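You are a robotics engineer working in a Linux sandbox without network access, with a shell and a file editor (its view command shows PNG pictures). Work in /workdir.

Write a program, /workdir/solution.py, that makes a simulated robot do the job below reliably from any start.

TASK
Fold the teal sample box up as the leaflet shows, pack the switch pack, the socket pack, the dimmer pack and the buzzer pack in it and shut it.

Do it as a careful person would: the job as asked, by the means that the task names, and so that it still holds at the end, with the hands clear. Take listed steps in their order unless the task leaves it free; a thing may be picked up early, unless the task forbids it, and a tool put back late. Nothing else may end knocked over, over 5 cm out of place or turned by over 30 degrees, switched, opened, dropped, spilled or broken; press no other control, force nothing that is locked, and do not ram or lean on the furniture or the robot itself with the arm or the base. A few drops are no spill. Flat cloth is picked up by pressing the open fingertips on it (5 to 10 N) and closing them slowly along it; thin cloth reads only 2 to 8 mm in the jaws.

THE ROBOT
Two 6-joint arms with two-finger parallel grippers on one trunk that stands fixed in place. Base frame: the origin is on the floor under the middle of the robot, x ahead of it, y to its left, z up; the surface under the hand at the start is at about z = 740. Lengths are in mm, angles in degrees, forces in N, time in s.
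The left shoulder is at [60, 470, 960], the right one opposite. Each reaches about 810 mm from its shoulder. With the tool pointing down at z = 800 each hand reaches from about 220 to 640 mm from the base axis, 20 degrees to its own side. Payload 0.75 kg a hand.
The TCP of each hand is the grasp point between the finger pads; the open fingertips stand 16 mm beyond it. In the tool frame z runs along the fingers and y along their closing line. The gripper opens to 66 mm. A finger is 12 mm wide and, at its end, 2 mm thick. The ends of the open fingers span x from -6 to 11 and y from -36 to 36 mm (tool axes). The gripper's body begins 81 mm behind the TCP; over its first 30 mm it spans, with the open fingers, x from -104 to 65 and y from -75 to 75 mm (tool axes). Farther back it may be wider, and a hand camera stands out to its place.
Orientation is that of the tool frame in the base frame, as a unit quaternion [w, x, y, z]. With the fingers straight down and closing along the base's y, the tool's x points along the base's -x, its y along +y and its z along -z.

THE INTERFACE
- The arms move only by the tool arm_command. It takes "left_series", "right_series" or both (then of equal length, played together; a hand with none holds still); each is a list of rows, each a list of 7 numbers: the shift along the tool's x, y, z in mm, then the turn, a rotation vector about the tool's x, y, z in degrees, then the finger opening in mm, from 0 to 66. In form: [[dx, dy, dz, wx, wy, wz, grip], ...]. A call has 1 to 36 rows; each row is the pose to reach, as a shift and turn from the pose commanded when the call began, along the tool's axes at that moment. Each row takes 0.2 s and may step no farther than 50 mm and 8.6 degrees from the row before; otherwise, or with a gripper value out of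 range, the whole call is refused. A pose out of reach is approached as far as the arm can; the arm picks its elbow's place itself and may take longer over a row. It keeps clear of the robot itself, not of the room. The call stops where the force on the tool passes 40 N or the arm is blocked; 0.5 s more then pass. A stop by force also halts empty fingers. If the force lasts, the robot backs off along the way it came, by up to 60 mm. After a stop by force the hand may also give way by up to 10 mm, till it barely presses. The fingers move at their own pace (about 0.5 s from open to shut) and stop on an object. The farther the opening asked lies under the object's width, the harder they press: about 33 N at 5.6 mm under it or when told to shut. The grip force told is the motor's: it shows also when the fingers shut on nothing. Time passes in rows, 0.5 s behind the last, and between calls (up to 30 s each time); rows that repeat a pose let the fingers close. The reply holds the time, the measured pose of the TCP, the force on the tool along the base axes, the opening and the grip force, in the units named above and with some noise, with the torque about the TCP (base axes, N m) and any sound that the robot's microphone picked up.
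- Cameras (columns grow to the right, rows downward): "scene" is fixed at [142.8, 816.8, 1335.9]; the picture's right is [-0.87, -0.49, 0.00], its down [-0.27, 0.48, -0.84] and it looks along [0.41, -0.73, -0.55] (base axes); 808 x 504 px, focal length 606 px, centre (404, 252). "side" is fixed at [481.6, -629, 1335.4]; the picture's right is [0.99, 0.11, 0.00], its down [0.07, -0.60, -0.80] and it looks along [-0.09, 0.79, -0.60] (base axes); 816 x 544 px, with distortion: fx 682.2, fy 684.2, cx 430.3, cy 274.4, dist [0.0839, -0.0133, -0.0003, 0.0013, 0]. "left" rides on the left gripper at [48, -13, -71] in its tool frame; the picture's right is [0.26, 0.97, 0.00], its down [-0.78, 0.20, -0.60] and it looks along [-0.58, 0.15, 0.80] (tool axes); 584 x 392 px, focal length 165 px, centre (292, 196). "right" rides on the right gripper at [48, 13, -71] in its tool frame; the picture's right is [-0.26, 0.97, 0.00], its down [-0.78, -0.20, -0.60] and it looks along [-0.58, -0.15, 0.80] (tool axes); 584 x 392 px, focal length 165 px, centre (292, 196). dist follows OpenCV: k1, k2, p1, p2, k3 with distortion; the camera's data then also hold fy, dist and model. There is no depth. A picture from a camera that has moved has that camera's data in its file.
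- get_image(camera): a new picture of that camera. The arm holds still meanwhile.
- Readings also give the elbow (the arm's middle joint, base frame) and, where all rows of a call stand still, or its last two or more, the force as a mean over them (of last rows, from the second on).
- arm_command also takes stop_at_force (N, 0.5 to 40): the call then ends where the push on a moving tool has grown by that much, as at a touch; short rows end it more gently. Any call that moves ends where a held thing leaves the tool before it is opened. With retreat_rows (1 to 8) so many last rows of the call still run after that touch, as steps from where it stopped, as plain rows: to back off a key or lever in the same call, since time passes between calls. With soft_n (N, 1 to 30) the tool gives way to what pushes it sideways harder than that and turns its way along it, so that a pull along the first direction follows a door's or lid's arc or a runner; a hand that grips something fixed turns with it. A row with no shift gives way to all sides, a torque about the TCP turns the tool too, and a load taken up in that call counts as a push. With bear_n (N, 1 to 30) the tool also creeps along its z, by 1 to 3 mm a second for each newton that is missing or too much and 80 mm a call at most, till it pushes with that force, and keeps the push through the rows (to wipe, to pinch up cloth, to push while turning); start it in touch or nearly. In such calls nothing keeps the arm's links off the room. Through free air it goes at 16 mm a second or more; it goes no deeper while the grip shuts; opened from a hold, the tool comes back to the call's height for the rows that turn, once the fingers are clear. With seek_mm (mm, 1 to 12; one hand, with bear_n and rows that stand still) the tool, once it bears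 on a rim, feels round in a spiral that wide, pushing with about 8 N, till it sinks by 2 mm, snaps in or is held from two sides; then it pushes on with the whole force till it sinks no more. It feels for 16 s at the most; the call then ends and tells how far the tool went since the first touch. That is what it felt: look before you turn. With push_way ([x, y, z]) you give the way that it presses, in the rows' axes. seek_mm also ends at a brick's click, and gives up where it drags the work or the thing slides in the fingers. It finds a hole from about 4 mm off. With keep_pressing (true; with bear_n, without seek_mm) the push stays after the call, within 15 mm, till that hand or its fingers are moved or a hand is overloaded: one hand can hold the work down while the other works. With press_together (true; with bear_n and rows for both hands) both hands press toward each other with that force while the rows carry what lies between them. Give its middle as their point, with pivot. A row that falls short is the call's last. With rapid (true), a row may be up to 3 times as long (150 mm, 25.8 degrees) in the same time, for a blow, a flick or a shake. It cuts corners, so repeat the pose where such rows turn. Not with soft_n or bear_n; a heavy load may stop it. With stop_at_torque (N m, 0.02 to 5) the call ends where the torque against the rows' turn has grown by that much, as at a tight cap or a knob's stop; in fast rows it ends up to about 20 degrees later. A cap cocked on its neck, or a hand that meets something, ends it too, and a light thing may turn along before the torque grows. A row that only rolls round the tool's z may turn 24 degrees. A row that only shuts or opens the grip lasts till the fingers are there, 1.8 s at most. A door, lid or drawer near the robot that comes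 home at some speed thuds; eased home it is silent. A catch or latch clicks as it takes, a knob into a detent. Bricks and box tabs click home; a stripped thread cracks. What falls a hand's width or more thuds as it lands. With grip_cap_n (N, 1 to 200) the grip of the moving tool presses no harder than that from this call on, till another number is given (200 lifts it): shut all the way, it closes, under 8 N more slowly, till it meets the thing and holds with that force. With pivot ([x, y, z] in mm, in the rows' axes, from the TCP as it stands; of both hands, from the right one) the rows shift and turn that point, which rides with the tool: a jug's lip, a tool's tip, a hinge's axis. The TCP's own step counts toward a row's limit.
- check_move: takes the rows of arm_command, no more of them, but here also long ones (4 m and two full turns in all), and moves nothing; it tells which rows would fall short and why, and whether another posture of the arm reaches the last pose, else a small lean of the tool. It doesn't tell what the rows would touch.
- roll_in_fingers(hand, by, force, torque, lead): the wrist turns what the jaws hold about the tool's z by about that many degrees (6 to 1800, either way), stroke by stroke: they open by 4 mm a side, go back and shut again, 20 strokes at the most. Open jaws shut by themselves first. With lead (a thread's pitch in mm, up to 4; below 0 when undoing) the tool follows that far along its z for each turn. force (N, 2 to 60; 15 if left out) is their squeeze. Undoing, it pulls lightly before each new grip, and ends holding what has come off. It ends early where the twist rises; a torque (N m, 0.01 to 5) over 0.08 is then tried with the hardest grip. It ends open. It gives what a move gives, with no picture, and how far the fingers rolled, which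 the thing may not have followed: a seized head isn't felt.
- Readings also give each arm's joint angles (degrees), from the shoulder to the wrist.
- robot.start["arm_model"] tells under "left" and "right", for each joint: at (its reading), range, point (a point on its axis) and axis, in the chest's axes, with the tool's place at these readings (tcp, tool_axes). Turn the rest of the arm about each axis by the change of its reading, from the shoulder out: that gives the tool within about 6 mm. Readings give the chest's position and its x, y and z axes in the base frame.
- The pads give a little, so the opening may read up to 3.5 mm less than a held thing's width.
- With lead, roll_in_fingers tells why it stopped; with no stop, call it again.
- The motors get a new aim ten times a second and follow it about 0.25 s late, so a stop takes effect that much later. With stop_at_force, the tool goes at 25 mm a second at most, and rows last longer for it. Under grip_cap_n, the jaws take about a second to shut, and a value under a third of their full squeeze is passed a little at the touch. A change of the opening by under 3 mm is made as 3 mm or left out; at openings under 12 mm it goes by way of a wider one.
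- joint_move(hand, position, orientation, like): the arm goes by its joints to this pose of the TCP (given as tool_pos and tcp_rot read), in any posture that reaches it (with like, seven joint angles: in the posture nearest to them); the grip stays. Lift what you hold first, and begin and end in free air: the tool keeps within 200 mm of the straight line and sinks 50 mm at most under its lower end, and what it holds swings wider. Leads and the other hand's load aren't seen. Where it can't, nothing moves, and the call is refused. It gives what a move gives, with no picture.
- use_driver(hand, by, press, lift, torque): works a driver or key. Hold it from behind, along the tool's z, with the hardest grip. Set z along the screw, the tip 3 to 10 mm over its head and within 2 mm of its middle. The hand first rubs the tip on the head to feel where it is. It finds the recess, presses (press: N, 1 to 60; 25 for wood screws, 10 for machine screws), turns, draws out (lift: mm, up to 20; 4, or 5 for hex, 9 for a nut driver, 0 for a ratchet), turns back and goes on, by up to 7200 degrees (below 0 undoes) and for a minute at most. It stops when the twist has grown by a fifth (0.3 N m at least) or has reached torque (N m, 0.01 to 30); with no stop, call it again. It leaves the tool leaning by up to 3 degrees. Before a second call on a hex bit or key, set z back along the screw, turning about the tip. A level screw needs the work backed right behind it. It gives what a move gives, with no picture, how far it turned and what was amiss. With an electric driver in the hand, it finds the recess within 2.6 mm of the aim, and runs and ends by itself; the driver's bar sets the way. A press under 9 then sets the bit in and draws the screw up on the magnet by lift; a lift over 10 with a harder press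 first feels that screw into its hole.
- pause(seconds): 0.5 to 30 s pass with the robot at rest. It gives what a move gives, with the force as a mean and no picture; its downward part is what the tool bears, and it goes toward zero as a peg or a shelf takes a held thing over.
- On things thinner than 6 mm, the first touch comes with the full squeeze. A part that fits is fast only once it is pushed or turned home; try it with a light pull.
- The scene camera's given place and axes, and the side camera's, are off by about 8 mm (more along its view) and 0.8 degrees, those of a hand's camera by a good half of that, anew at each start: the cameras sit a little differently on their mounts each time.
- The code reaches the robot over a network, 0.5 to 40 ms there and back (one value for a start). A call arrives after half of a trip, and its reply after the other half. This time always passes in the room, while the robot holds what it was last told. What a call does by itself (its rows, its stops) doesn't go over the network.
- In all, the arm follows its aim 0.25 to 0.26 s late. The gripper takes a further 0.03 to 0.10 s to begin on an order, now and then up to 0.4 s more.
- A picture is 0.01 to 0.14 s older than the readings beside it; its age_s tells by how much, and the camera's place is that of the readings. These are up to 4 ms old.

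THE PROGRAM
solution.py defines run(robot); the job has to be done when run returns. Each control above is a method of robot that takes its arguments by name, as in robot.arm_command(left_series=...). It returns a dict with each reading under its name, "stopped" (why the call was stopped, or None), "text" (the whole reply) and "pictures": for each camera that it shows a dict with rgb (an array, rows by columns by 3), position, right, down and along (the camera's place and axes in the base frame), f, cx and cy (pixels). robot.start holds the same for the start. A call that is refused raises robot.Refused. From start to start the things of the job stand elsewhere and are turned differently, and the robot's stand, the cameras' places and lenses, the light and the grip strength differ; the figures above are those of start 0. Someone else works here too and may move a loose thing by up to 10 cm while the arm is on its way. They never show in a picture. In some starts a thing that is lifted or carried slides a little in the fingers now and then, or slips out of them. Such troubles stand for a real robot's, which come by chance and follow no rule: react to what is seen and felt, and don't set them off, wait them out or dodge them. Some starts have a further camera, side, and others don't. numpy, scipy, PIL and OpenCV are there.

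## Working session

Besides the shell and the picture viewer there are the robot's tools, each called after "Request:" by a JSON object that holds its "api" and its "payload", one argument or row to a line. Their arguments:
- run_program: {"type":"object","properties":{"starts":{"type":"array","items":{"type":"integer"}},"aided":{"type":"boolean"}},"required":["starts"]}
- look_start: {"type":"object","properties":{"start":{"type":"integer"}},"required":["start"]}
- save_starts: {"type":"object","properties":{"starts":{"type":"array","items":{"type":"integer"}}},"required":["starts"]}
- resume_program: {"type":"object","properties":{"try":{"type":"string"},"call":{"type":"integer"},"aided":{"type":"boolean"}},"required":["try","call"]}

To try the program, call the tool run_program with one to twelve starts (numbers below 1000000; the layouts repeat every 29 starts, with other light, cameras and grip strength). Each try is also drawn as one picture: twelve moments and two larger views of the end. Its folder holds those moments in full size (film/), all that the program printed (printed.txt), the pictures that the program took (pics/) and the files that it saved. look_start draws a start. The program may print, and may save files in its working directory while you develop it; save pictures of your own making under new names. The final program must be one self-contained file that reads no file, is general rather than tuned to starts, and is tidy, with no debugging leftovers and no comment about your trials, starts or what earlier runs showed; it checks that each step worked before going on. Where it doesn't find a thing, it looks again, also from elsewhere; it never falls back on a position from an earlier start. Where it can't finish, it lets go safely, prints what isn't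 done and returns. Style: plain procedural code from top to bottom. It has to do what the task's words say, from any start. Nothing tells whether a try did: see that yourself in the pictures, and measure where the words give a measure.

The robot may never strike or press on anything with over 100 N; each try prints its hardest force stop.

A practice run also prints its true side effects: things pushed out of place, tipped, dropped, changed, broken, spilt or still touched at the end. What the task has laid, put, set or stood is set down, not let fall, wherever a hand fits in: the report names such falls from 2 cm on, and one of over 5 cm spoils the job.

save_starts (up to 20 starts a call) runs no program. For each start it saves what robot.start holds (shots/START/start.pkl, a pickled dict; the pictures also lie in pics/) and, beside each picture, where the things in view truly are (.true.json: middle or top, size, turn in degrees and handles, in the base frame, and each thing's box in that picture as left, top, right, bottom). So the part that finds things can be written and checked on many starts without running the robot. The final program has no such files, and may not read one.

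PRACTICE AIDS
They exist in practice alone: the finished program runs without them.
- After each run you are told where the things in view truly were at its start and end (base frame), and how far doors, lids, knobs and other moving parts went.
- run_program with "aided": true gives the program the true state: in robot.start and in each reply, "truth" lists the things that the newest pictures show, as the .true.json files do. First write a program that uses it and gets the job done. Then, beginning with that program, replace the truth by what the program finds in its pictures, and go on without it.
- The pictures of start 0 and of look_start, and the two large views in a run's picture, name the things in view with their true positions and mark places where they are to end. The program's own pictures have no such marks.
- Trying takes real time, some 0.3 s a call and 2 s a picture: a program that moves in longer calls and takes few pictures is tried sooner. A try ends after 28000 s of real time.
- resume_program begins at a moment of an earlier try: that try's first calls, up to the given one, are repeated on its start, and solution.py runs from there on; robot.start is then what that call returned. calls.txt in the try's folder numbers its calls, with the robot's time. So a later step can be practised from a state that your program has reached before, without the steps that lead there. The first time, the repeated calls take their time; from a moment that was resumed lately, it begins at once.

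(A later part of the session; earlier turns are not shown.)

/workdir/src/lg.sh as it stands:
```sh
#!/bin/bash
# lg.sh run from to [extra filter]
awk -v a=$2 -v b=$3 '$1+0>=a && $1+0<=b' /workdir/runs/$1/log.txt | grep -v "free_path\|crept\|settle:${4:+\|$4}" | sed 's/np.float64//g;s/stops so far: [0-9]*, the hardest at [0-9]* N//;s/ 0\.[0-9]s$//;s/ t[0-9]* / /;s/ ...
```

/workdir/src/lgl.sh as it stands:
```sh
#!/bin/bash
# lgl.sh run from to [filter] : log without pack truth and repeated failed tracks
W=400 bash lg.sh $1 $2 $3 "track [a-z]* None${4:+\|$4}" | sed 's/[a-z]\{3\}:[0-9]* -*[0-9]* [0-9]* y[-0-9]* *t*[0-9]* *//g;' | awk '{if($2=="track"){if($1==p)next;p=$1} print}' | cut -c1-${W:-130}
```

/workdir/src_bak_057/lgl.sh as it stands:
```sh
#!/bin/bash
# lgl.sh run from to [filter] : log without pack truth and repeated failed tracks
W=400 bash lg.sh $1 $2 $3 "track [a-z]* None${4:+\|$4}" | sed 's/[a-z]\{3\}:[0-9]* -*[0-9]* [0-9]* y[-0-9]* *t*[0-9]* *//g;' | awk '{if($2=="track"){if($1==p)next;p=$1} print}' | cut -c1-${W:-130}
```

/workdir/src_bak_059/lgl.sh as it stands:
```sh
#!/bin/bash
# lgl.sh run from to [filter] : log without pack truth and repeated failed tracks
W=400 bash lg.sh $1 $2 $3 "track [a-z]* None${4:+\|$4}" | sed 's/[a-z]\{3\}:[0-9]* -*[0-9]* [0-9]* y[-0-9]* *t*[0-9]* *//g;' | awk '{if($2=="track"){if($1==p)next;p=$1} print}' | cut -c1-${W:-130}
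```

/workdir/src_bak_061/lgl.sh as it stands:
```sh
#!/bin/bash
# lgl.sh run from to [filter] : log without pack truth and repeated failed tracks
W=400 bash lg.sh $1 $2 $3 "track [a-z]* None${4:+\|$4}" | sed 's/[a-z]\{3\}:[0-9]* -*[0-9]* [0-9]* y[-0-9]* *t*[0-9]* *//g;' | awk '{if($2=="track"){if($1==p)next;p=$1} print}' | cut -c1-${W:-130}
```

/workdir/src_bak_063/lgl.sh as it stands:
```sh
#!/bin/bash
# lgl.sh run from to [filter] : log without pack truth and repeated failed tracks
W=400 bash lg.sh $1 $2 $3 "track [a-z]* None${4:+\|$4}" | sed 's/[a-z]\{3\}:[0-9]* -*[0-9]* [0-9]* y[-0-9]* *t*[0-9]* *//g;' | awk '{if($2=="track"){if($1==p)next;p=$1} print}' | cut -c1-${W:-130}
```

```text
truly, at the start (base frame, mm): teal sample box middle [268.0, 348.0, 741.0], turned 33.0 degrees; switch pack middle [439.0, -90.0, 755.0], turned 27.0 degrees; teal sample box inside top [267.0, 350.0, 743.0], turned 33.0 degrees; socket pack middle [281.0, 77.0, 755.0], turned 102.0 degrees; dimmer pack middle [451.0, 100.0, 755.0], turned -33.0 degrees; buzzer pack middle [533.0, 56.0, 755.0], turned -78.0 degrees; leaflet middle [454.0, 534.0, 873.0], turned -53.0 degrees; teal sample box right front ear middle [412.0, 329.0, 741.0], turned to -0.0 degrees (shut 90.0, open 0.0); teal sample box right side middle [360.0, 408.0, 741.0], turned to -0.0 degrees (shut 90.0, open 0.0); teal sample box front wall middle [320.0, 269.0, 741.0], turned to -0.0 degrees (shut 90.0, open 0.0); teal sample box wall top middle [336.0, 246.0, 741.0], turned to -0.0 degrees (shut 90.0, open 0.0); teal sample box right back ear middle [308.0, 486.0, 741.0], turned to 0.0 degrees (shut 90.0, open 0.0); teal sample box inner wall middle [351.0, 222.0, 741.0], turned to -0.0 degrees (shut 90.0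, open 0.0); teal sample box back wall middle [216.0, 427.0, 741.0], turned to -0.0 degrees (shut 90.0, open 0.0); teal sample box left front ear middle [229.0, 209.0, 741.0], turned to -0.0 degrees (shut 90.0, open 0.0); marker pen middle [706.0, 352.0, 749.0], turned 39.0 degrees
truly, at the end (base frame, mm): teal sample box middle [367.0, 277.0, 742.0], turned 43.0 degrees; switch pack middle [622.0, 96.0, 755.0], turned 59.0 degrees; teal sample box inside top [366.0, 279.0, 743.0], turned 43.0 degrees; socket pack middle [281.0, 77.0, 755.0], turned 102.0 degrees; dimmer pack middle [377.0, 45.0, 755.0], turned -31.0 degrees; buzzer pack middle [533.0, 56.0, 755.0], turned -78.0 degrees; teal sample box left back ear middle [239.0, 286.0, 766.0], turned to -0.3 degrees (shut 90.0, open 0.0); teal sample box right back ear middle [371.0, 408.0, 765.0], turned to -0.5 degrees (shut 90.0, open 0.0); teal sample box back wall middle [303.0, 347.0, 742.0], turned to -0.0 degrees (shut 90.0, open 0.0); teal sample box left side middle [302.0, 217.0, 766.0], turned to 79.3 degrees (shut 90.0, open 0.0); teal sample box right side middle [434.0, 340.0, 766.0], turned to 73.5 degrees (shut 90.0, open 0.0); teal sample box lid middle [243.0, 412.0, 742.0], turned to -0.0 degrees (shut 90.0, open 0.0); teal sample box left lid wing middle [169.0, 347.0, 742.0], turned to 0.2 degrees (shut 90.0, open 0.0); teal sample box right lid wing middle [313.0, 481.0, 742.0], turned to 0.0 degrees (shut 90.0, open 0.0); leaflet middle [454.0, 534.0, 873.0], turned -53.0 degrees; teal sample box left front ear middle [367.0, 147.0, 766.0], turned to -0.2 degrees (shut 90.0, open 0.0)
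truly, parts that move: teal sample box right front ear turns from 90 (shut) to 0 (open) degrees: -0 at the start, -11.5 to -0 on the way, -0.5 at the end; teal sample box right side turns from 90 (shut) to 0 (open) degrees: -0 at the start, -0 to 140.2 on the way, 73.5 at the end; teal sample box front wall turns from 90 (shut) to 0 (open) degrees: -0 at the start, -0 to -0 on the way, 0 at the end; teal sample box wall top turns from 90 (shut) to 0 (open) degrees: -0 at the start, -0 to -0 on the way, -0 at the end; teal sample box right back ear turns from 90 (shut) to 0 (open) degrees: 0 at the start, -11.5 to 0 on the way, -0.5 at the end; teal sample box inner wall turns from 90 (shut) to 0 (open) degrees: -0 at the start, -0 to -0 on the way, 0 at the end; teal sample box back wall turns from 90 (shut) to 0 (open) degrees: -0 at the start, -0.1 to -0 on the way, -0 at the end; teal sample box left front ear turns from 90 (shut) to 0 (open) degrees: -0 at the start, -9.2 to 0.1 on the way, -0.2 at the end
0:20/64s 1:225/345s Stopped: the socket pack is in the way and cannot be moved. Not done: turn the left front ear in; turn the right front ear in; turn the left back ear in; turn the right back ear in; roll the front wall over; fold the back wall up; fold the lid's wings and flap; put the switch pack in; put the socket pack in; put the dimmer pack in; put the buzzer pack in; shut the lid.
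cpu 35 LS=79 RS=74 LF=-0 RF=-0 LB=-0 RB=-0 BW=-0 LID=-0 RW=0
```

```bash
cd /workdir/src; W=190 bash lgl.sh 063_start23 668 760 | cut -c1-190 | head -90
```

```text
668 set_down:1736 l +[-63 33 20] -[-10 34 20] e2.2 w52.9 F10 | 
669 set_down:1739 l +[-66 32 18] -[-4 33 18] e3.3 w61.8 F5
670 set_down:1740 l +[-68 34 85] -[-6 35 85] e4.2 w61.8 F9 | 378 58 y-17 z1 t0 
671 found soc True 352 103 162 h30+3 true 355 103 758 y-17 t0 in -37 36 179
671 STEP 11 put the dimmer pack in
671 best_carry dimmer pack ('left', (0, 18, (54.0)), array([419.2, 80.1, 162.6]))
673 travel:1416 l +[160 -41 75] -[165 25 75] e2.0 w65.9 F33
674 found dim True 529 4 68 h30+0 true 532 7 755 y-112 t0
675 take:1703 l +[163 -40 40] -[168 26 40] e2.3 w65.9 F19
679 take:1705 l +[160 -39 16] -[166 26 16] e3.2 w65.9 F21
680 take:1710 l +[167 -35 22] -[172 18 21] e5.2 w52.9 F13 | 
681 carry:1753 l +[163 -33 29] -[168 20 29] e0.0 w52.9 F7 | STOP stopped in row 1 (left hand): the force on the tool passed its limit at 40 N (th
682 travel:1416 l +[160 -26 38] -[161 26 37] e0.0 w52.9 F32 | STOP stopped in row 3 (left hand): the force on the tool passed its limit at 40 N (th
683 travel:1416 l +[160 -21 46] -[157 32 43] e0.0 w52.9 F13 | STOP stopped in row 3 (left hand): the force on the tool passed its limit at 40 N (th
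684 track left d[-1.8 -1.4 -1.3] at 374.2 56.6 -18.7 n43 s0.69 LB=81/86 WT=84/89 IW=95/90
685 carry:1760 l +[63 34 70] -[10 34 70] e3.3 w52.9 F32 | 307 70 y-27 z11 t44 
689 set_down:1732 l +[61 36 22] -[8 36 22] e0.4 w52.9 F8 | 443 158 y-118 z-655 t89 
690 set_down:1736 l +[61 36 22] -[8 36 21] e6.4 w52.9 F21 | 
691 set_down:1739 l +[63 38 9] -[1 38 10] e6.1 w61.8 F2
692 set_down:1740 l +[67 37 80] -[5 37 81] e2.9 w61.8 F10
693 found dim True 415 72 -20 h30+3 true 419 74 755 y-20 t0 in 34 28 -1
693 best_carry dimmer pack ('left', (180, 0, (54.0)), array([417.8, 77.7, -18.7]))
694 travel:1416 l +[68 28 84] -[2 29 84] e2.2 w65.9 F28
695 found dim True 415 73 -20 h30+3 true 419 74 755 y-20 t0 in 33 28 -1
696 take:1703 l +[65 27 49] -[2 28 49] e1.8 w62.9 F8
698 take:1705 l +[64 27 20] -[1 29 20] e1.1 w62.9 F7
699 take:1710 l +[59 27 20] -[6 29 20] e1.6 w52.9 F19 | 
700 carry:1753 l +[59 29 81] -[6 30 81] e2.9 w52.9 F9 | 
701 travel:1416 l +[61 34 86] -[8 34 86] e1.2 w52.9 F8 | 
703 carry:1760 l +[63 34 79] -[10 33 78] e4.0 w52.9 F7 | 
706 set_down:1732 l +[61 35 30] -[8 35 30] e2.3 w52.9 F6 | 
707 set_down:1736 l +[59 35 19] -[6 36 20] e2.8 w52.9 F10 | 
708 set_down:1739 l +[64 36 19] -[2 36 19] e3.3 w62.1 F3
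709 set_down:1740 l +[64 37 89] -[2 37 89] e3.5 w62.1 F10
710 found dim True 417 81 -19 h30+3 true 420 82 755 y-18 t0 in 32 36 -0
710 STEP 12 put the buzzer pack in
710 best_carry buzzer pack ('right', (180, -10, (54.0)), array([401.2, 28.5, 161.3]))
711 travel:1416 l +[-174 276 233] -[-153 213 234] e1.8 w65.9 F15
712 travel:1416 r +[191 -106 78] -[256 -119 79] e6.7 w65.9 F27
713 found buz True 546 -124 150 h30+0 true 552 -121 755 y151 t0
714 take:1703 r +[193 -104 42] -[257 -117 43] e7.1 w65.9 F8
718 take:1705 r +[186 -110 8] -[251 -122 8] e4.9 w65.9 F24
719 take:1710 r +[196 -108 15] -[248 -118 16] e4.0 w52.9 F28 | 
720 carry:1753 r +[195 -108 29] -[247 -118 29] e3.0 w52.9 F9 | 
721 travel:1416 r +[6 -16 81] -[59 -16 82] e2.1 w52.9 F12 | 
723 carry:1760 r +[9 -15 71] -[62 -15 71] e2.5 w52.9 F9 | 
725 set_down:1732 r +[9 -17 24] -[62 -17 24] e2.8 w52.9 F6 | 
726 set_down:1736 r +[9 -20 14] -[61 -20 14] e3.7 w52.9 F10 | 
727 set_down:1739 r +[4 -21 10] -[66 -21 10] e6.4 w61.8 F22 | 
728 set_down:1740 r +[6 -17 86] -[68 -17 86] e3.8 w61.8 F9
729 found buz True 400 21 161 h30+3 true 405 24 755 y162 t0 in 35 -25 180
729 STEP 13 shut the lid
729 plan_for lid ('left', (1, 0), (1, -90))
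731 travel:1416 r +[11 -83 112] -[-12 -83 112] e3.0 w23.2 F15
733 see_box:1523 r +[12 -83 151] -[-12 -83 151] e2.2 w23.2 F6
735 travel:1416 r +[-37 12 151] -[27 -2 151] e1.0 w65.9 F31
739 travel:1416 r +[-9 53 216] -[5 7 172] e4.6 w65.9 F14
744 travel:1416 r +[-29 18 132] -[31 42 147] e0.9 w65.9 F11
748 travel:1416 r +[-18 5 104] -[17 59 117] e2.2 w65.9 F6
752 travel:1416 r +[-22 47 117] -[25 16 83] e2.1 w65.9 F7
756 travel:1416 r +[-3 2 107] -[1 62 134] e2.2 w65.9 F4
757 travel:1416 r +[95 -229 234] -[105 -294 233] e3.0 w65.9 F13
```

View /workdir/runs/063_start23/film.png

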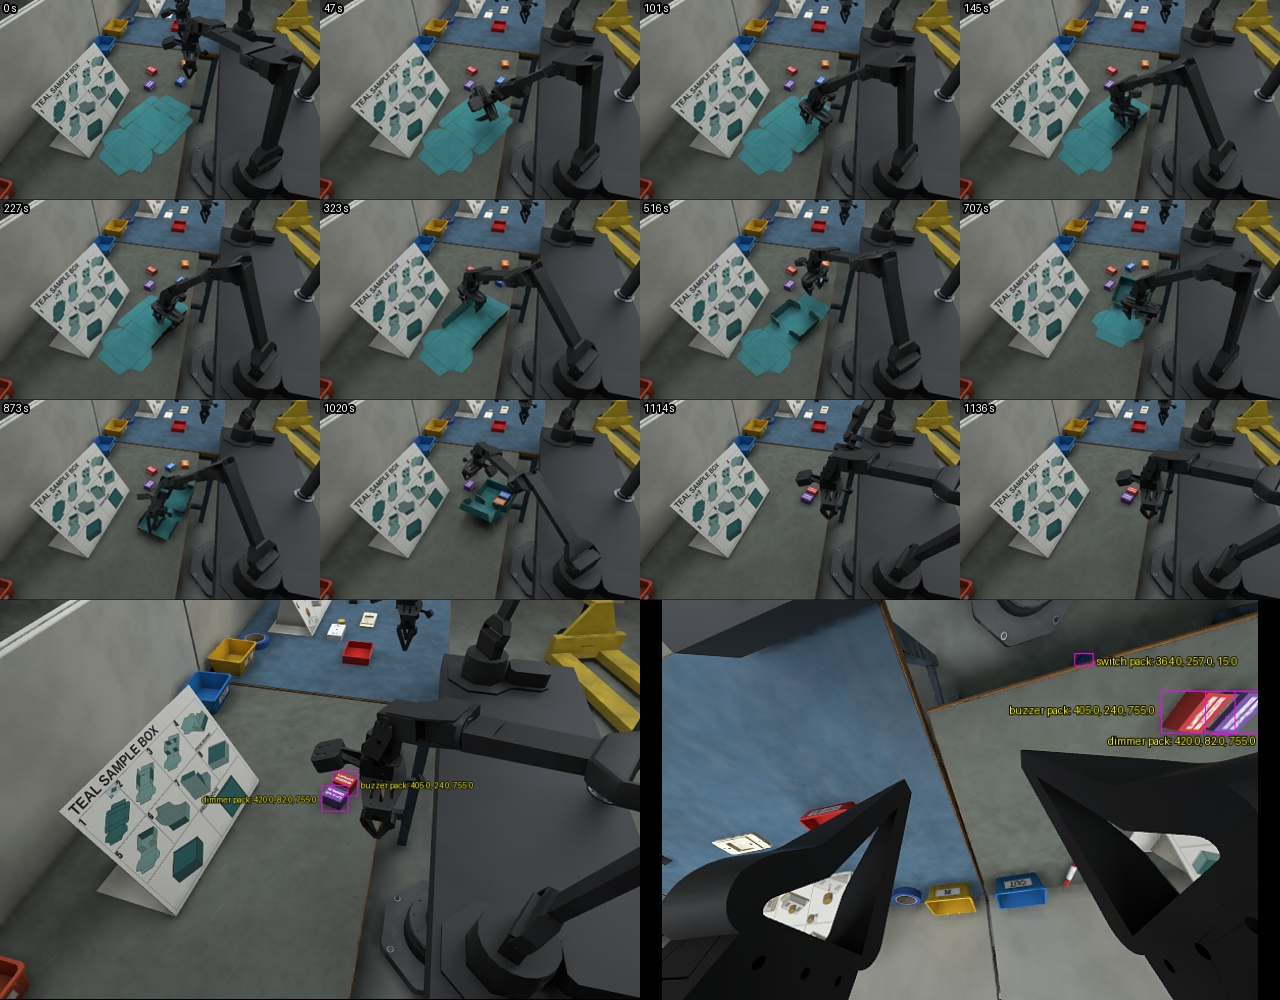

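```bash
cd /workdir; wc -l src/*.py; ls -d runs/063* 2>/dev/null || ls
```

```text
   212 src/a_base.py
   143 src/b_move.py
   249 src/c_model.py
   381 src/d_see.py
    41 src/dry.py
   412 src/e_plan.py
     4 src/ed.py
    16 src/exp_drop.py
   265 src/f_find.py
   631 src/g_skill.py
    35 src/h_main.py
    12 src/mk.py
    18 src/ov.py
    25 src/rv.py
    37 src/study.py
    87 src/z_dev.py
  2568 total
runs/063_start0
runs/063_start1
runs/063_start11
runs/063_start13
runs/063_start15
runs/063_start2
runs/063_start23
runs/063_start24
runs/063_start25
runs/063_start28
runs/063_start4
runs/063_start5
```

```bash
cd /workdir/src; grep -n "^def " *.py | grep -v "^z_dev\|^study\|^ov\|^mk\|^ed\|^exp" | awk -F: '{printf "%s:%s %s\n",$1,$2,$3}' | sed 's/def //' | cut -c1-130
```

```text
a_base.py:30 sin(a)
a_base.py:34 cos(a)
a_base.py:38 atan(y, x)
a_base.py:42 wrap(a)
a_base.py:46 norm(v)
a_base.py:50 unit(v)
a_base.py:55 rot(axis, a)
a_base.py:66 exp_rot(v)
a_base.py:70 log_rot(R)
a_base.py:74 frame(z, y)
a_base.py:81 placed(points, spot)
a_base.py:86 placed_at_each(points, spots)
a_base.py:90 unplaced(points, spot)
a_base.py:94 placed_pose(pose, spot)
a_base.py:98 grid(*ranges)
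a_base.py:102 beyond(polygon, points)
a_base.py:109 hull(points)
a_base.py:113 gaps_between(a, b)
a_base.py:117 cuboid_distance(points, middle, half)
a_base.py:140 forward(hand, q)
a_base.py:151 inverse(hand, p, R)
a_base.py:168 jacobian(hand, q, at=np.zeros(3))
a_base.py:174 hand_balls(p, R, opening)
a_base.py:181 arm_balls(hand, p, R, opening)
a_base.py:187 ball_gap(a, b)
a_base.py:193 stacked(poses)
a_base.py:197 aim(point, z, y, opening, finger=0, squeeze=0)
a_base.py:203 on_corner(pose)
a_base.py:209 shifted(pose, by, opening=None)
b_move.py:6 slack_at(q)
b_move.py:12 joints_at(hand, q, p, R, doubt)
b_move.py:20 joint_reading(reply, hand)
b_move.py:26 rest_at(hand, q, sagged=True)
b_move.py:30 wanted(hand)
b_move.py:35 measured(hand)
b_move.py:39 tip_of(pose, finger=0)
b_move.py:43 in_steps(hand, poses, step, turn)
b_move.py:54 rows_for(hand, path, push)
b_move.py:72 go(hand, poses, push=None, hold=0, step=22, turn=5.5, touching=False, carrying=False, **options)
b_move.py:117 settle(hand, within=0.8)
b_move.py:125 bear(hand, poses, most)
b_move.py:140 width(hand)
c_model.py:14 both_sides(half)
c_model.py:18 blank()
c_model.py:47 folded(angles)
c_model.py:57 rim_samples()
c_model.py:73 face_samples()
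c_model.py:80 carried_by(name)
c_model.py:92 bent(moves, panels, points)
c_model.py:97 card_points(angles)
c_model.py:102 rest_after(angle)
c_model.py:109 lever_pose(name, way, inset, height, tilt, opening, squeeze=0)
c_model.py:118 lever_stroke(name, start, end, short=0)
c_model.py:142 press_pose(way, height=0)
c_model.py:149 ear_pose(name, way, angle, opening=0, height=0)
c_model.py:158 front_pose(way, y, z, lean, opening=0, finger=0, squeeze=0)
c_model.py:165 roll_pose(way, y, z, lean, outer)
c_model.py:170 lift_pose(way, y, z)
c_model.py:182 seat_pose(way, height, aside=0)
c_model.py:189 tip_up_pose(way, angle, opening=0, height=0)
c_model.py:196 wall_pose(way, opening=0, height=0)
c_model.py:205 lid_hand(way, y, z, tilt, opening, finger)
c_model.py:211 lid_pose(way, back, lid, along)
c_model.py:218 corner_pose(way, tilt, behind=0)
c_model.py:223 guide_pose(way, y, z)
c_model.py:230 pack_grips(turns, leans, size=PACK)
c_model.py:235 squared(way, tipped=False)
c_model.py:240 pack_width(way)
c_model.py:244 pack_pose(way, height=0, spare=12)
d_see.py:9 camera_of(hand, q=None)
d_see.py:16 project(view, points)
d_see.py:29 sample(picture, pixels, order=0)
d_see.py:34 view_of(camera, picture)
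d_see.py:69 told_mount(hand, picture)
d_see.py:75 look(camera)
d_see.py:85 search(evidence, spots)
d_see.py:96 best_spot(evidence, spots, shift, turn)
d_see.py:108 covered(moves, eye, points, own, nearer)
d_see.py:119 box_edges(view, spot, angles)
d_see.py:139 find_edges(view, points, away, along, reach)
d_see.py:157 fit_box(view, spot, angles, doubt, reaches, without=())
d_see.py:195 scan_crease(view, spot, angles, name, doubt)
d_see.py:209 box_evidence(view, angles, spot)
d_see.py:217 doubts(spot, shift, turn, creases=())
d_see.py:221 track_box(view, spot, unsure)
d_see.py:238 hsv_of(view)
d_see.py:245 on_plane(view, pixels, z)
d_see.py:250 find_pack(view, name, stances=((PACK, 0),))
d_see.py:280 find_leaflet(views)
d_see.py:299 find_table_edge(views)
d_see.py:327 fit_line(picture, a, b, reach)
d_see.py:343 fingertip_corners(light, guess, outline)
d_see.py:365 camera_mount(hand, picture)
dry.py:19 look(c)
dry.py:20 see_box(hand,unsure=(),guesses=({},))
dry.py:25 find_pack(v,name,floor=0)
dry.py:26 calibrate(v)
dry.py:31 find_box(v,anywhere=False)
dry.py:32 survey(v,spot)
dry.py:34 carry(*a)
dry.py:36 slide_box(*a)
dry.py:38 print(*a,**k)
e_plan.py:19 leaflet_distance(points)
e_plan.py:28 stance_of(name)
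e_plan.py:32 is_tipped(name)
e_plan.py:36 pack_distance(points, name)
e_plan.py:41 room(hand, p, R, opening, packs)
e_plan.py:54 balls_as_read(hand, p, R, opening)
e_plan.py:59 stroke_room(hand, poses, spot, packs)
e_plan.py:65 strokes(ways, poses_of, cost_of=lambda way
e_plan.py:70 presses(points, azimuths, leans, *cuboids)
e_plan.py:83 choices(step)
e_plan.py:134 best_way(step, spot, packs, least=ENOUGH, only=None)
e_plan.py:167 between(a, b)
e_plan.py:172 box_room(spots)
e_plan.py:182 wall_grip(spots)
e_plan.py:195 route_to(goal)
e_plan.py:218 roomy_steps(steps, spot, least=ROOMY)
e_plan.py:234 better_spot(steps)
e_plan.py:254 stroke_balls(step, hand, way, helper)
e_plan.py:261 card_now()
e_plan.py:265 on_floor(spot)
e_plan.py:270 is_inside(spot)
e_plan.py:274 finger_points(p, R, opening)
e_plan.py:282 room_inside(points)
e_plan.py:292 grip_height(name)
e_plan.py:298 grip_poses(grips, spots, height=0, spare=12)
e_plan.py:305 grip_scores(hand, grips, spots, name, height=0)
e_plan.py:318 pick_scores(hand, grips, name)
e_plan.py:328 grips_for(name)
e_plan.py:337 best_carry(name, goals, grips, price=0)
e_plan.py:355 free_places()
e_plan.py:368 free_spots(name, avoided=np.zeros((0, 3)))
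e_plan.py:379 path_room(hand, q, opening)
e_plan.py:393 free_path(hand, goal)
f_find.py:8 travel(hand, goal, carrying=False)
f_find.py:25 back_off(hand)
f_find.py:34 at_rest(hand)
f_find.py:38 is_holding(hand)
f_find.py:42 let_up()
f_find.py:50 rest(hand)
f_find.py:57 lookout(hand, point, style)
f_find.py:72 find_box(views, anywhere=False)
f_find.py:80 apart(a, b)
f_find.py:85 sight_pack(view, name, misfit)
f_find.py:92 note_packs(view)
f_find.py:100 see_box(hand, unsure=(), guesses=({},), higher=25)
f_find.py:131 look_down(place, height)
f_find.py:140 look_for_pack(name, hand=None)
f_find.py:162 glance_at_box(hand)
f_find.py:170 fit_blank(view, spots)
f_find.py:183 survey(views, spot)
f_find.py:199 arm_errors(sightings, moved_at)
f_find.py:216 calibrate(first_views)
f_find.py:245 look_round()
g_skill.py:3 on_box(pose)
g_skill.py:7 come_to(hand, pose)
g_skill.py:18 pinch(hand, pose, thickest, force)
g_skill.py:26 take(name, hand, grip)
g_skill.py:53 holds_pack(hand, grip)
g_skill.py:57 move_pack(hand, grip, spot, height)
g_skill.py:65 set_down(hand, grip, spot, height)
g_skill.py:80 carry(name, hand, grip, goal)
g_skill.py:112 put_aside(name, avoided)
g_skill.py:125 slide_box(struck, legs)
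g_skill.py:145 make_room(steps, needed=1)
g_skill.py:156 plan_for(step)
g_skill.py:180 hold_down(hand, way, pose_at, force)
g_skill.py:193 make_way(hand, helper_pose)
g_skill.py:208 lever(name, hand, way, start, end, tighter)
g_skill.py:253 is_raised(name)
g_skill.py:258 fold_panel(name)
g_skill.py:280 fold_sides()
g_skill.py:287 fold_ear(name)
g_skill.py:318 ear_angle(name, hand, way)
g_skill.py:324 lift_front(hand, way)
g_skill.py:336 roll_over(hand, way)
g_skill.py:350 squeeze_shut(hand, way, push)
g_skill.py:360 press_top(hand, top)
g_skill.py:369 seat_tabs(hand, way)
g_skill.py:399 roll_front()
g_skill.py:433 press_tabs_home()
g_skill.py:450 tip_tray(step, angles)
g_skill.py:473 fold_back_wall()
g_skill.py:485 fold_lid_parts()
g_skill.py:499 next_move(name)
g_skill.py:515 open_the_way(name)
g_skill.py:526 pack_in(name)
g_skill.py:543 swing_start()
g_skill.py:549 get_behind_lid(hand, way, helper)
g_skill.py:563 swing_lid(hand, way)
g_skill.py:574 tuck_flap(hand, way, helper)
g_skill.py:590 press_lid(hand, way, y, opening)
g_skill.py:597 is_shut(hand, way)
g_skill.py:607 shut_lid()
h_main.py:11 hands_clear()
h_main.py:22 run(robot)
rv.py:7 unpack(o)
rv.py:11 draw(view,spot,angles)
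```

```bash
cd /workdir/src; cat b_move.py; sed -n 1,170p f_find.py
```

```text
# ---------------------------------------------------------------- moving

GIVE = 0.0573 / np.radians([200, 220, 220, 60, 100, 20])  # degrees that each joint yields to a load


def slack_at(q):
    """From how far to how far friction and the arm's weight leave each joint off its command."""
    shoulder = 0.86 + 1.1 * sin(q[1] + 11) + 0.83 * sin(q[1] + q[2])
    return np.array([[-.14, .1, -.1, -.17, -.27, -.22], [.14, shoulder, .8, .17, .27, .22]])


def joints_at(hand, q, p, R, doubt):
    """Joint angles near q, by about this doubt, that bring the tool to a pose."""
    p0, R0 = forward(hand, q)
    weights = 1 / np.repeat([0.12, 0.06], 3)
    J, miss = jacobian(hand, q) * weights[:, None], np.r_[p - p0, log_rot(R @ R0.T)]
    return q + np.linalg.solve(J.T @ J + np.eye(6) / doubt ** 2, J.T @ (miss * weights))


def joint_reading(reply, hand):
    """The joint angles, made finer with the tool's pose that was read beside them."""
    R = Rotation.from_quat(np.roll(reply[hand + "_tcp_rot"], -1)).as_matrix()
    return joints_at(hand, np.delete(reply[hand + "_joint angles"], 2), reply[hand + "_tool_pos"], R, 0.035)


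def rest_at(hand, q, sagged=True):
    S[hand].update(read=q, at=q, wanted=q, command=q - sagged * slack_at(q).mean(0), load=0, push=None)


def wanted(hand):
    """The pose that the hand was last sent to."""
    return *forward(hand, S[hand]["wanted"] + S[hand]["offset"]), S[hand]["opening"]


def measured(hand):
    return *forward(hand, S[hand]["read"] + S[hand]["offset"]), S["reply"][hand + "_width"]


def tip_of(pose, finger=0):
    return pose[0] + pose[1] @ (TIP + finger * pose[2] / 2 * EY)


def in_steps(hand, poses, step, turn):
    p, R, _ = wanted(hand)
    path = []
    for p1, R1, opening in poses:
        swing = log_rot(R.T @ R1)
        count = max(1, int(np.ceil(max(norm(p1 - p) / step, norm(swing) / turn) - 1e-6)))
        path += [(p + (p1 - p) * k, R @ exp_rot(swing * k), opening) for k in np.arange(1, count + 1) / count]
        p, R = p1, R1
    return path


def rows_for(hand, path, push):
    """The rows that make the soft arm follow a path and push with a force, and the state that they end in."""
    arm = S[hand]
    p0, R0 = forward(hand, arm["command"])
    q, slack = arm["at"], np.clip(arm["at"] - arm["command"] + arm["load"], *slack_at(arm["at"]))
    rows, load = [], np.zeros(6)
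    for p, R, opening in path:
        goal = np.clip(inverse(hand, p, R)[0] - arm["offset"], JOINT_LOW, JOINT_HIGH)
        low, high = slack_at(goal)
        slack, q = np.clip(slack - 12 * (goal - q) * (high - low), low, high), goal
        if push is not None:
            load = jacobian(hand, q, TIP)[:3].T @ push * GIVE
            slack = np.clip(slack - 4 * load * (high - low), low, high)
        p, R = forward(hand, q - slack + load)
        rows.append([*((p - p0) @ R0), *log_rot(R0.T @ R), float(np.clip(opening, 0, 66))])
    return np.array(rows), dict(wanted=q, at=q, command=q - slack + load, load=load, push=push, opening=rows[-1][6])


def go(hand, poses, push=None, hold=0, step=22, turn=5.5, touching=False, carrying=False, **options):
    """Move a hand through poses of the base frame. False if it falls short or, when carrying, the load slips."""
    path = in_steps(hand, poses, step, turn)
    path += path[-1:] * hold
    arm, calls = S[hand], 0
    while path and calls < 12:
        rows, end = rows_for(hand, path[:30], push)
        jumps = np.diff(np.vstack([np.zeros(7), rows]), axis=0)
        parts = np.ceil(np.maximum(norm(jumps[:, :3]) / 46, norm(jumps[:, 3:6]) / 8.2) + 1e-9).astype(int)
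        if parts.sum() > 36 and len(rows) > 1:
            count = max(1, (parts.cumsum() <= 36).sum())
            (rows, end), jumps, parts = rows_for(hand, path[:count], push), jumps[:count], parts[:count]
        series = [(row - jump * k / n * np.r_[np.ones(6), 0]).tolist()
                  for row, jump, n in zip(rows, jumps, parts) for k in range(n)[::-1]]
        reply = S["reply"] = S["robot"].arm_command(**{hand + "_series": series}, **options)
        S["clicks"] += len(re.findall(r"click", " ".join(re.findall(r"heard:.*", reply["text"]))))
        stop, calls, before = reply["stopped"] or "", calls + 1, arm["read"]
        for either in HANDS:
            S[either]["read"] = joint_reading(reply, either)
        if not stop and "out of reach" in reply["text"]:
            rest_at(hand, arm["read"])
            arm.update(command=arm["command"] + end["load"], load=end["load"], opening=end["opening"])
            return False
        if stop:
            reset, other, pressing = "measured one" in stop, wanted(OTHER[hand]), S[OTHER[hand]]["push"]
            for either in HANDS if reset else [hand]:
                rest_at(either, S[either]["read"], sagged=not reset)
            row = int(re.search(r"row (\d+)|$", stop)[1] or 1)
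            arm["opening"] = series[min(row, len(series)) - 1][6]
            if reset and pressing is not None:
                go(OTHER[hand], [other], push=pressing)
            if carrying or "left the tool" not in stop:
                return False
            path = path[min((parts.cumsum() < row).sum(), len(path) - 1):]
            continue
        arm.update(end)
        if push is None and not touching:
            q, slack, (low, high) = arm["read"], end["wanted"] - end["command"], slack_at(end["wanted"])
            dragged = ((slack <= low + 1e-6) | (slack >= high - 1e-6)) & (np.abs(q - before) > 0.2)
            arm.update(at=q, command=np.where(dragged, end["command"] + 0.7 * np.clip(q - end["wanted"], -.5, .5),
                                              q - np.clip(q - end["command"], low, high)))
        path = path[len(rows):]
    return not path


def settle(hand, within=0.8):
    """Repeat the last pose till the fingertips are there."""
    for _ in range(3):
        if norm(tip_of(measured(hand)) - tip_of(wanted(hand))) < within:
            break
        go(hand, [wanted(hand)])


def bear(hand, poses, most):
    """Take the fingertips down through poses against a load of at most so much. Gives the load; None if they stick."""
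    push = -2 * EZ
    for pose in poses:
        for _ in range(5):
            go(hand, [pose], push=push, step=6)
            miss, J = tip_of(wanted(hand)) - tip_of(measured(hand)), jacobian(hand, S[hand]["read"], TIP)[:3]
            push = np.clip(push + 0.7 * np.linalg.solve(J * GIVE @ J.T, miss), [-5, -5, -most], [5, 5, 0])
            if miss[2] > -4.5:
                break
        else:
            return None
    return push


def width(hand):
    return S["reply"][hand + "_width"]


# ---------------------------------------------------------------- going places and looking

# Ways to look at the box: height of the fingertips, lean toward the shoulder and across that, roll about the fingers.
LOOKOUTS = [(125, 0, 0, 0), (85, 35, 20, -70), (75, 35, -25, 30), (85, -10, 20, 70), (75, 12, -25, -30),
            (95, 12, 12, 100)]


def travel(hand, goal, carrying=False):
    """Take a hand through free air to a pose of the base frame, sending the other one away if it is in the way."""
    for _ in range(3):
        path, margin = free_path(hand, goal)
        if margin < -3 and not at_rest(OTHER[hand]) and not is_holding(OTHER[hand]) and goal is not REST[hand]:
            rest(OTHER[hand])
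            path, margin = free_path(hand, goal)
        if margin < -15:
            raise GiveUp(f"the {hand} hand has no free way")
        if go(hand, path, step=46, turn=8, carrying=carrying):
            return True
        if carrying:
            return False
        back_off(hand)
    raise GiveUp(f"the {hand} hand is blocked")


def back_off(hand):
    """Take a hand up a little, and in the same row away from the other arm if that is close."""
    mine, other = (balls_as_read(either, *wanted(either)) for either in (hand, OTHER[hand]))
    gaps = gaps_between(mine, other) - RADII[:, None] - RADII
    i, j = np.unravel_index(gaps.argmin(), gaps.shape)
    away = (mine[i] - other[j]) * [1, 1, 0]
    go(hand, [shifted(wanted(hand), 28 * EZ + 32 * (gaps[i, j] < 10) * away / max(norm(away), 1))], step=46)


def at_rest(hand):
    return norm(wanted(hand)[0] - REST[hand][0]) < 20


def is_holding(hand):
    return S["holding"] is not None and S["holding"][0] == hand


def let_up():
    """The hand that holds the box down comes off it."""
    if S["holding"]:
        hand, S["holding"] = S["holding"][0], None
        pose = wanted(hand)
        go(hand, [shifted(pose, 8 * EZ), shifted(pose, 35 * EZ - 40 * pose[1][:, 2])])


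def rest(hand):
    if is_holding(hand):
        let_up()
    if not at_rest(hand):
        travel(hand, REST[hand])


def lookout(hand, point, style):
    """A pose of this style from which the hand's camera sees a point of the table, as near to it as there is room."""
    height, lean, sway, roll = style
    out = unit((point - SHOULDER[hand]) * [1, 1, 0])
    across = np.cross(EZ, out) * SIDE[hand]
    R = frame(out * np.tan(np.radians(lean + 15 * (hand == "right"))) + across * np.tan(np.radians(sway)) - EZ,
              across * SIDE[hand]) @ rot(2, roll * SIDE[hand])
    for back, up in sorted(grid(range(-100, 201, 25), (0, 40, 80)), key=lambda offset: np.abs(offset).sum()):
        p = point - back * out + (height + up) * EZ - R @ TIP
        q, stretch, _ = inverse(hand, p, R)
        if stretch < 590 and path_room(hand, q[None], 66)[0] > 15:
            return p, R, 66
    return None


def find_box(views, anywhere=False):
    """The spot at which the box, folded as it is, fits these pictures best."""
    evidence = [box_evidence(view, S["angles"], S["box"]) for view in views]
    if anywhere:
        return best_spot(evidence, grid(range(240, 580, 22), range(-150, 420, 22), range(-180, 180, 12)), 22, 12)[0]
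    return best_spot(evidence, S["box"] + grid(*[range(-126, 127, 18)] * 2, range(-36, 37, 9)), 18, 9)[0]


def apart(a, b):
    """How far the box's rim moves between two spots."""
    return norm(np.subtract(a, b)[:2]) + 2 * abs(wrap(a[2] - b[2]))


def sight_pack(view, name, misfit):
    """The pack as find_pack gives it, if it shows this clearly and is not too far from a hand's camera."""
    found = find_pack(view, name, STANCES) if name in S["stance"] else find_pack(view, name)
    near = found and (view["camera"] not in HANDS or norm(found[1][:2] - view["at"][:2]) < 330)
    return found if near and found[0] < misfit else None


def note_packs(view):
    """Take over the places of those packs on the table that show clearly in a picture and are not where they were."""
    for name in S["packs"].keys() - S["stance"].keys():
        found = sight_pack(view, name, 1.5)
        if found and norm((found[1] - S["packs"][name])[:2]) > 18:
            S["packs"][name] = found[1]


def see_box(hand, unsure=(), guesses=({},), higher=25):
    """Look at the box, from elsewhere if need be. unsure: how far creases may be off; guesses: how they may stand."""
    unsure, known = dict(unsure), S["angles"]
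    if known["floor"] > 10 and len(guesses) == 1:
        guesses = [{}, {"floor": 0, "back wall": known["back wall"] - 3}]
    for attempt, style in enumerate(LOOKOUTS):
        view, fits = look(hand), []
        for searching in (False, True):
            for guess in guesses:
                S["angles"] = {**known, **guess}
                fits.append(track_box(view, find_box([view]) if searching else S["box"], unsure))
            S["angles"] = known
            fit = max(filter(None, fits), key=lambda f: f["count"] * f["share"], default=None)
            if fit and fit["share"] > 0.65:
                break
        if fit:
            S["box"] = fit["spot"]
            if all(fit["spread"][(9 + NAMES.index(name),) * 2] < 3 ** 2 for name in unsure) or attempt > 1:
                S["angles"] = {name: angle * (name in unsure or abs(angle) > 3) for name, angle in fit["angles"].items()}
                note_packs(view)
                return
        elif attempt:
            S["box"] = find_box([look(camera) for camera in S["cameras"]])
        elif not is_holding(hand):
            go(hand, [shifted(wanted(hand), max(TABLE + 125 + higher - tip_of(wanted(hand))[2], 1) * EZ)])
        pose = lookout(hand, placed([0, 30, 0], S["box"]), (style[0] + higher, *style[1:]))
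        if pose:
            travel(hand, pose)
    raise GiveUp("the box cannot be made out")


def look_down(place, height):
    """A view of a place on the table, by the hand that can come nearest to it."""
    poses = [(hand, lookout(hand, np.r_[place, TABLE], (height, 0, 0, 0))) for hand in HANDS]
    hand, pose = min(poses, key=lambda x: norm(tip_of(x[1])[:2] - place) + 10 * at_rest(x[0]) if x[1] else 999)
    if pose:
        travel(hand, pose)
    return look(hand)


def look_for_pack(name, hand=None):
    """Find a pack, first from where this hand is. Whether that one look did it."""
    last = [S["packs"].pop(name)[:2]] if name in S["packs"] else []
    for attempt, station in enumerate([hand] * bool(hand) + S["cameras"] + last + [
            S["box"][:2], (400, -130), (520, -200), (400, 150), (400, 330), (560, 100)]):
        view = look(station) if isinstance(station, str) else look_down(station, 170)
        found = sight_pack(view, name, 3 if station is hand else 2.5)
        if found is None:
            continue
        S["packs"][name] = found[1]
        if name in S["stance"]:
            if view["at"][2] > TABLE + 240 or norm(found[1][:2] - view["at"][:2]) > 90:
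                attempt, found = 1, sight_pack(look_down(found[1][:2], 105), name, 3) or found
            S["packs"][name], S["stance"][name] = found[1:]
        return attempt == 0
    if name in S["stance"]:
        raise GiveUp(f"the {name} cannot be found")
    S["stance"][name] = STANCES[0]
    look_for_pack(name)
    return False


def glance_at_box(hand):
    """Bring the box's spot up to date, if it can be made out from where a hand is."""
    view = look(hand)
    fit = track_box(view, S["box"], {}) or track_box(view, find_box([view]), {})
    if fit:
        S["box"] = fit["spot"]


def fit_blank(view, spots):
```

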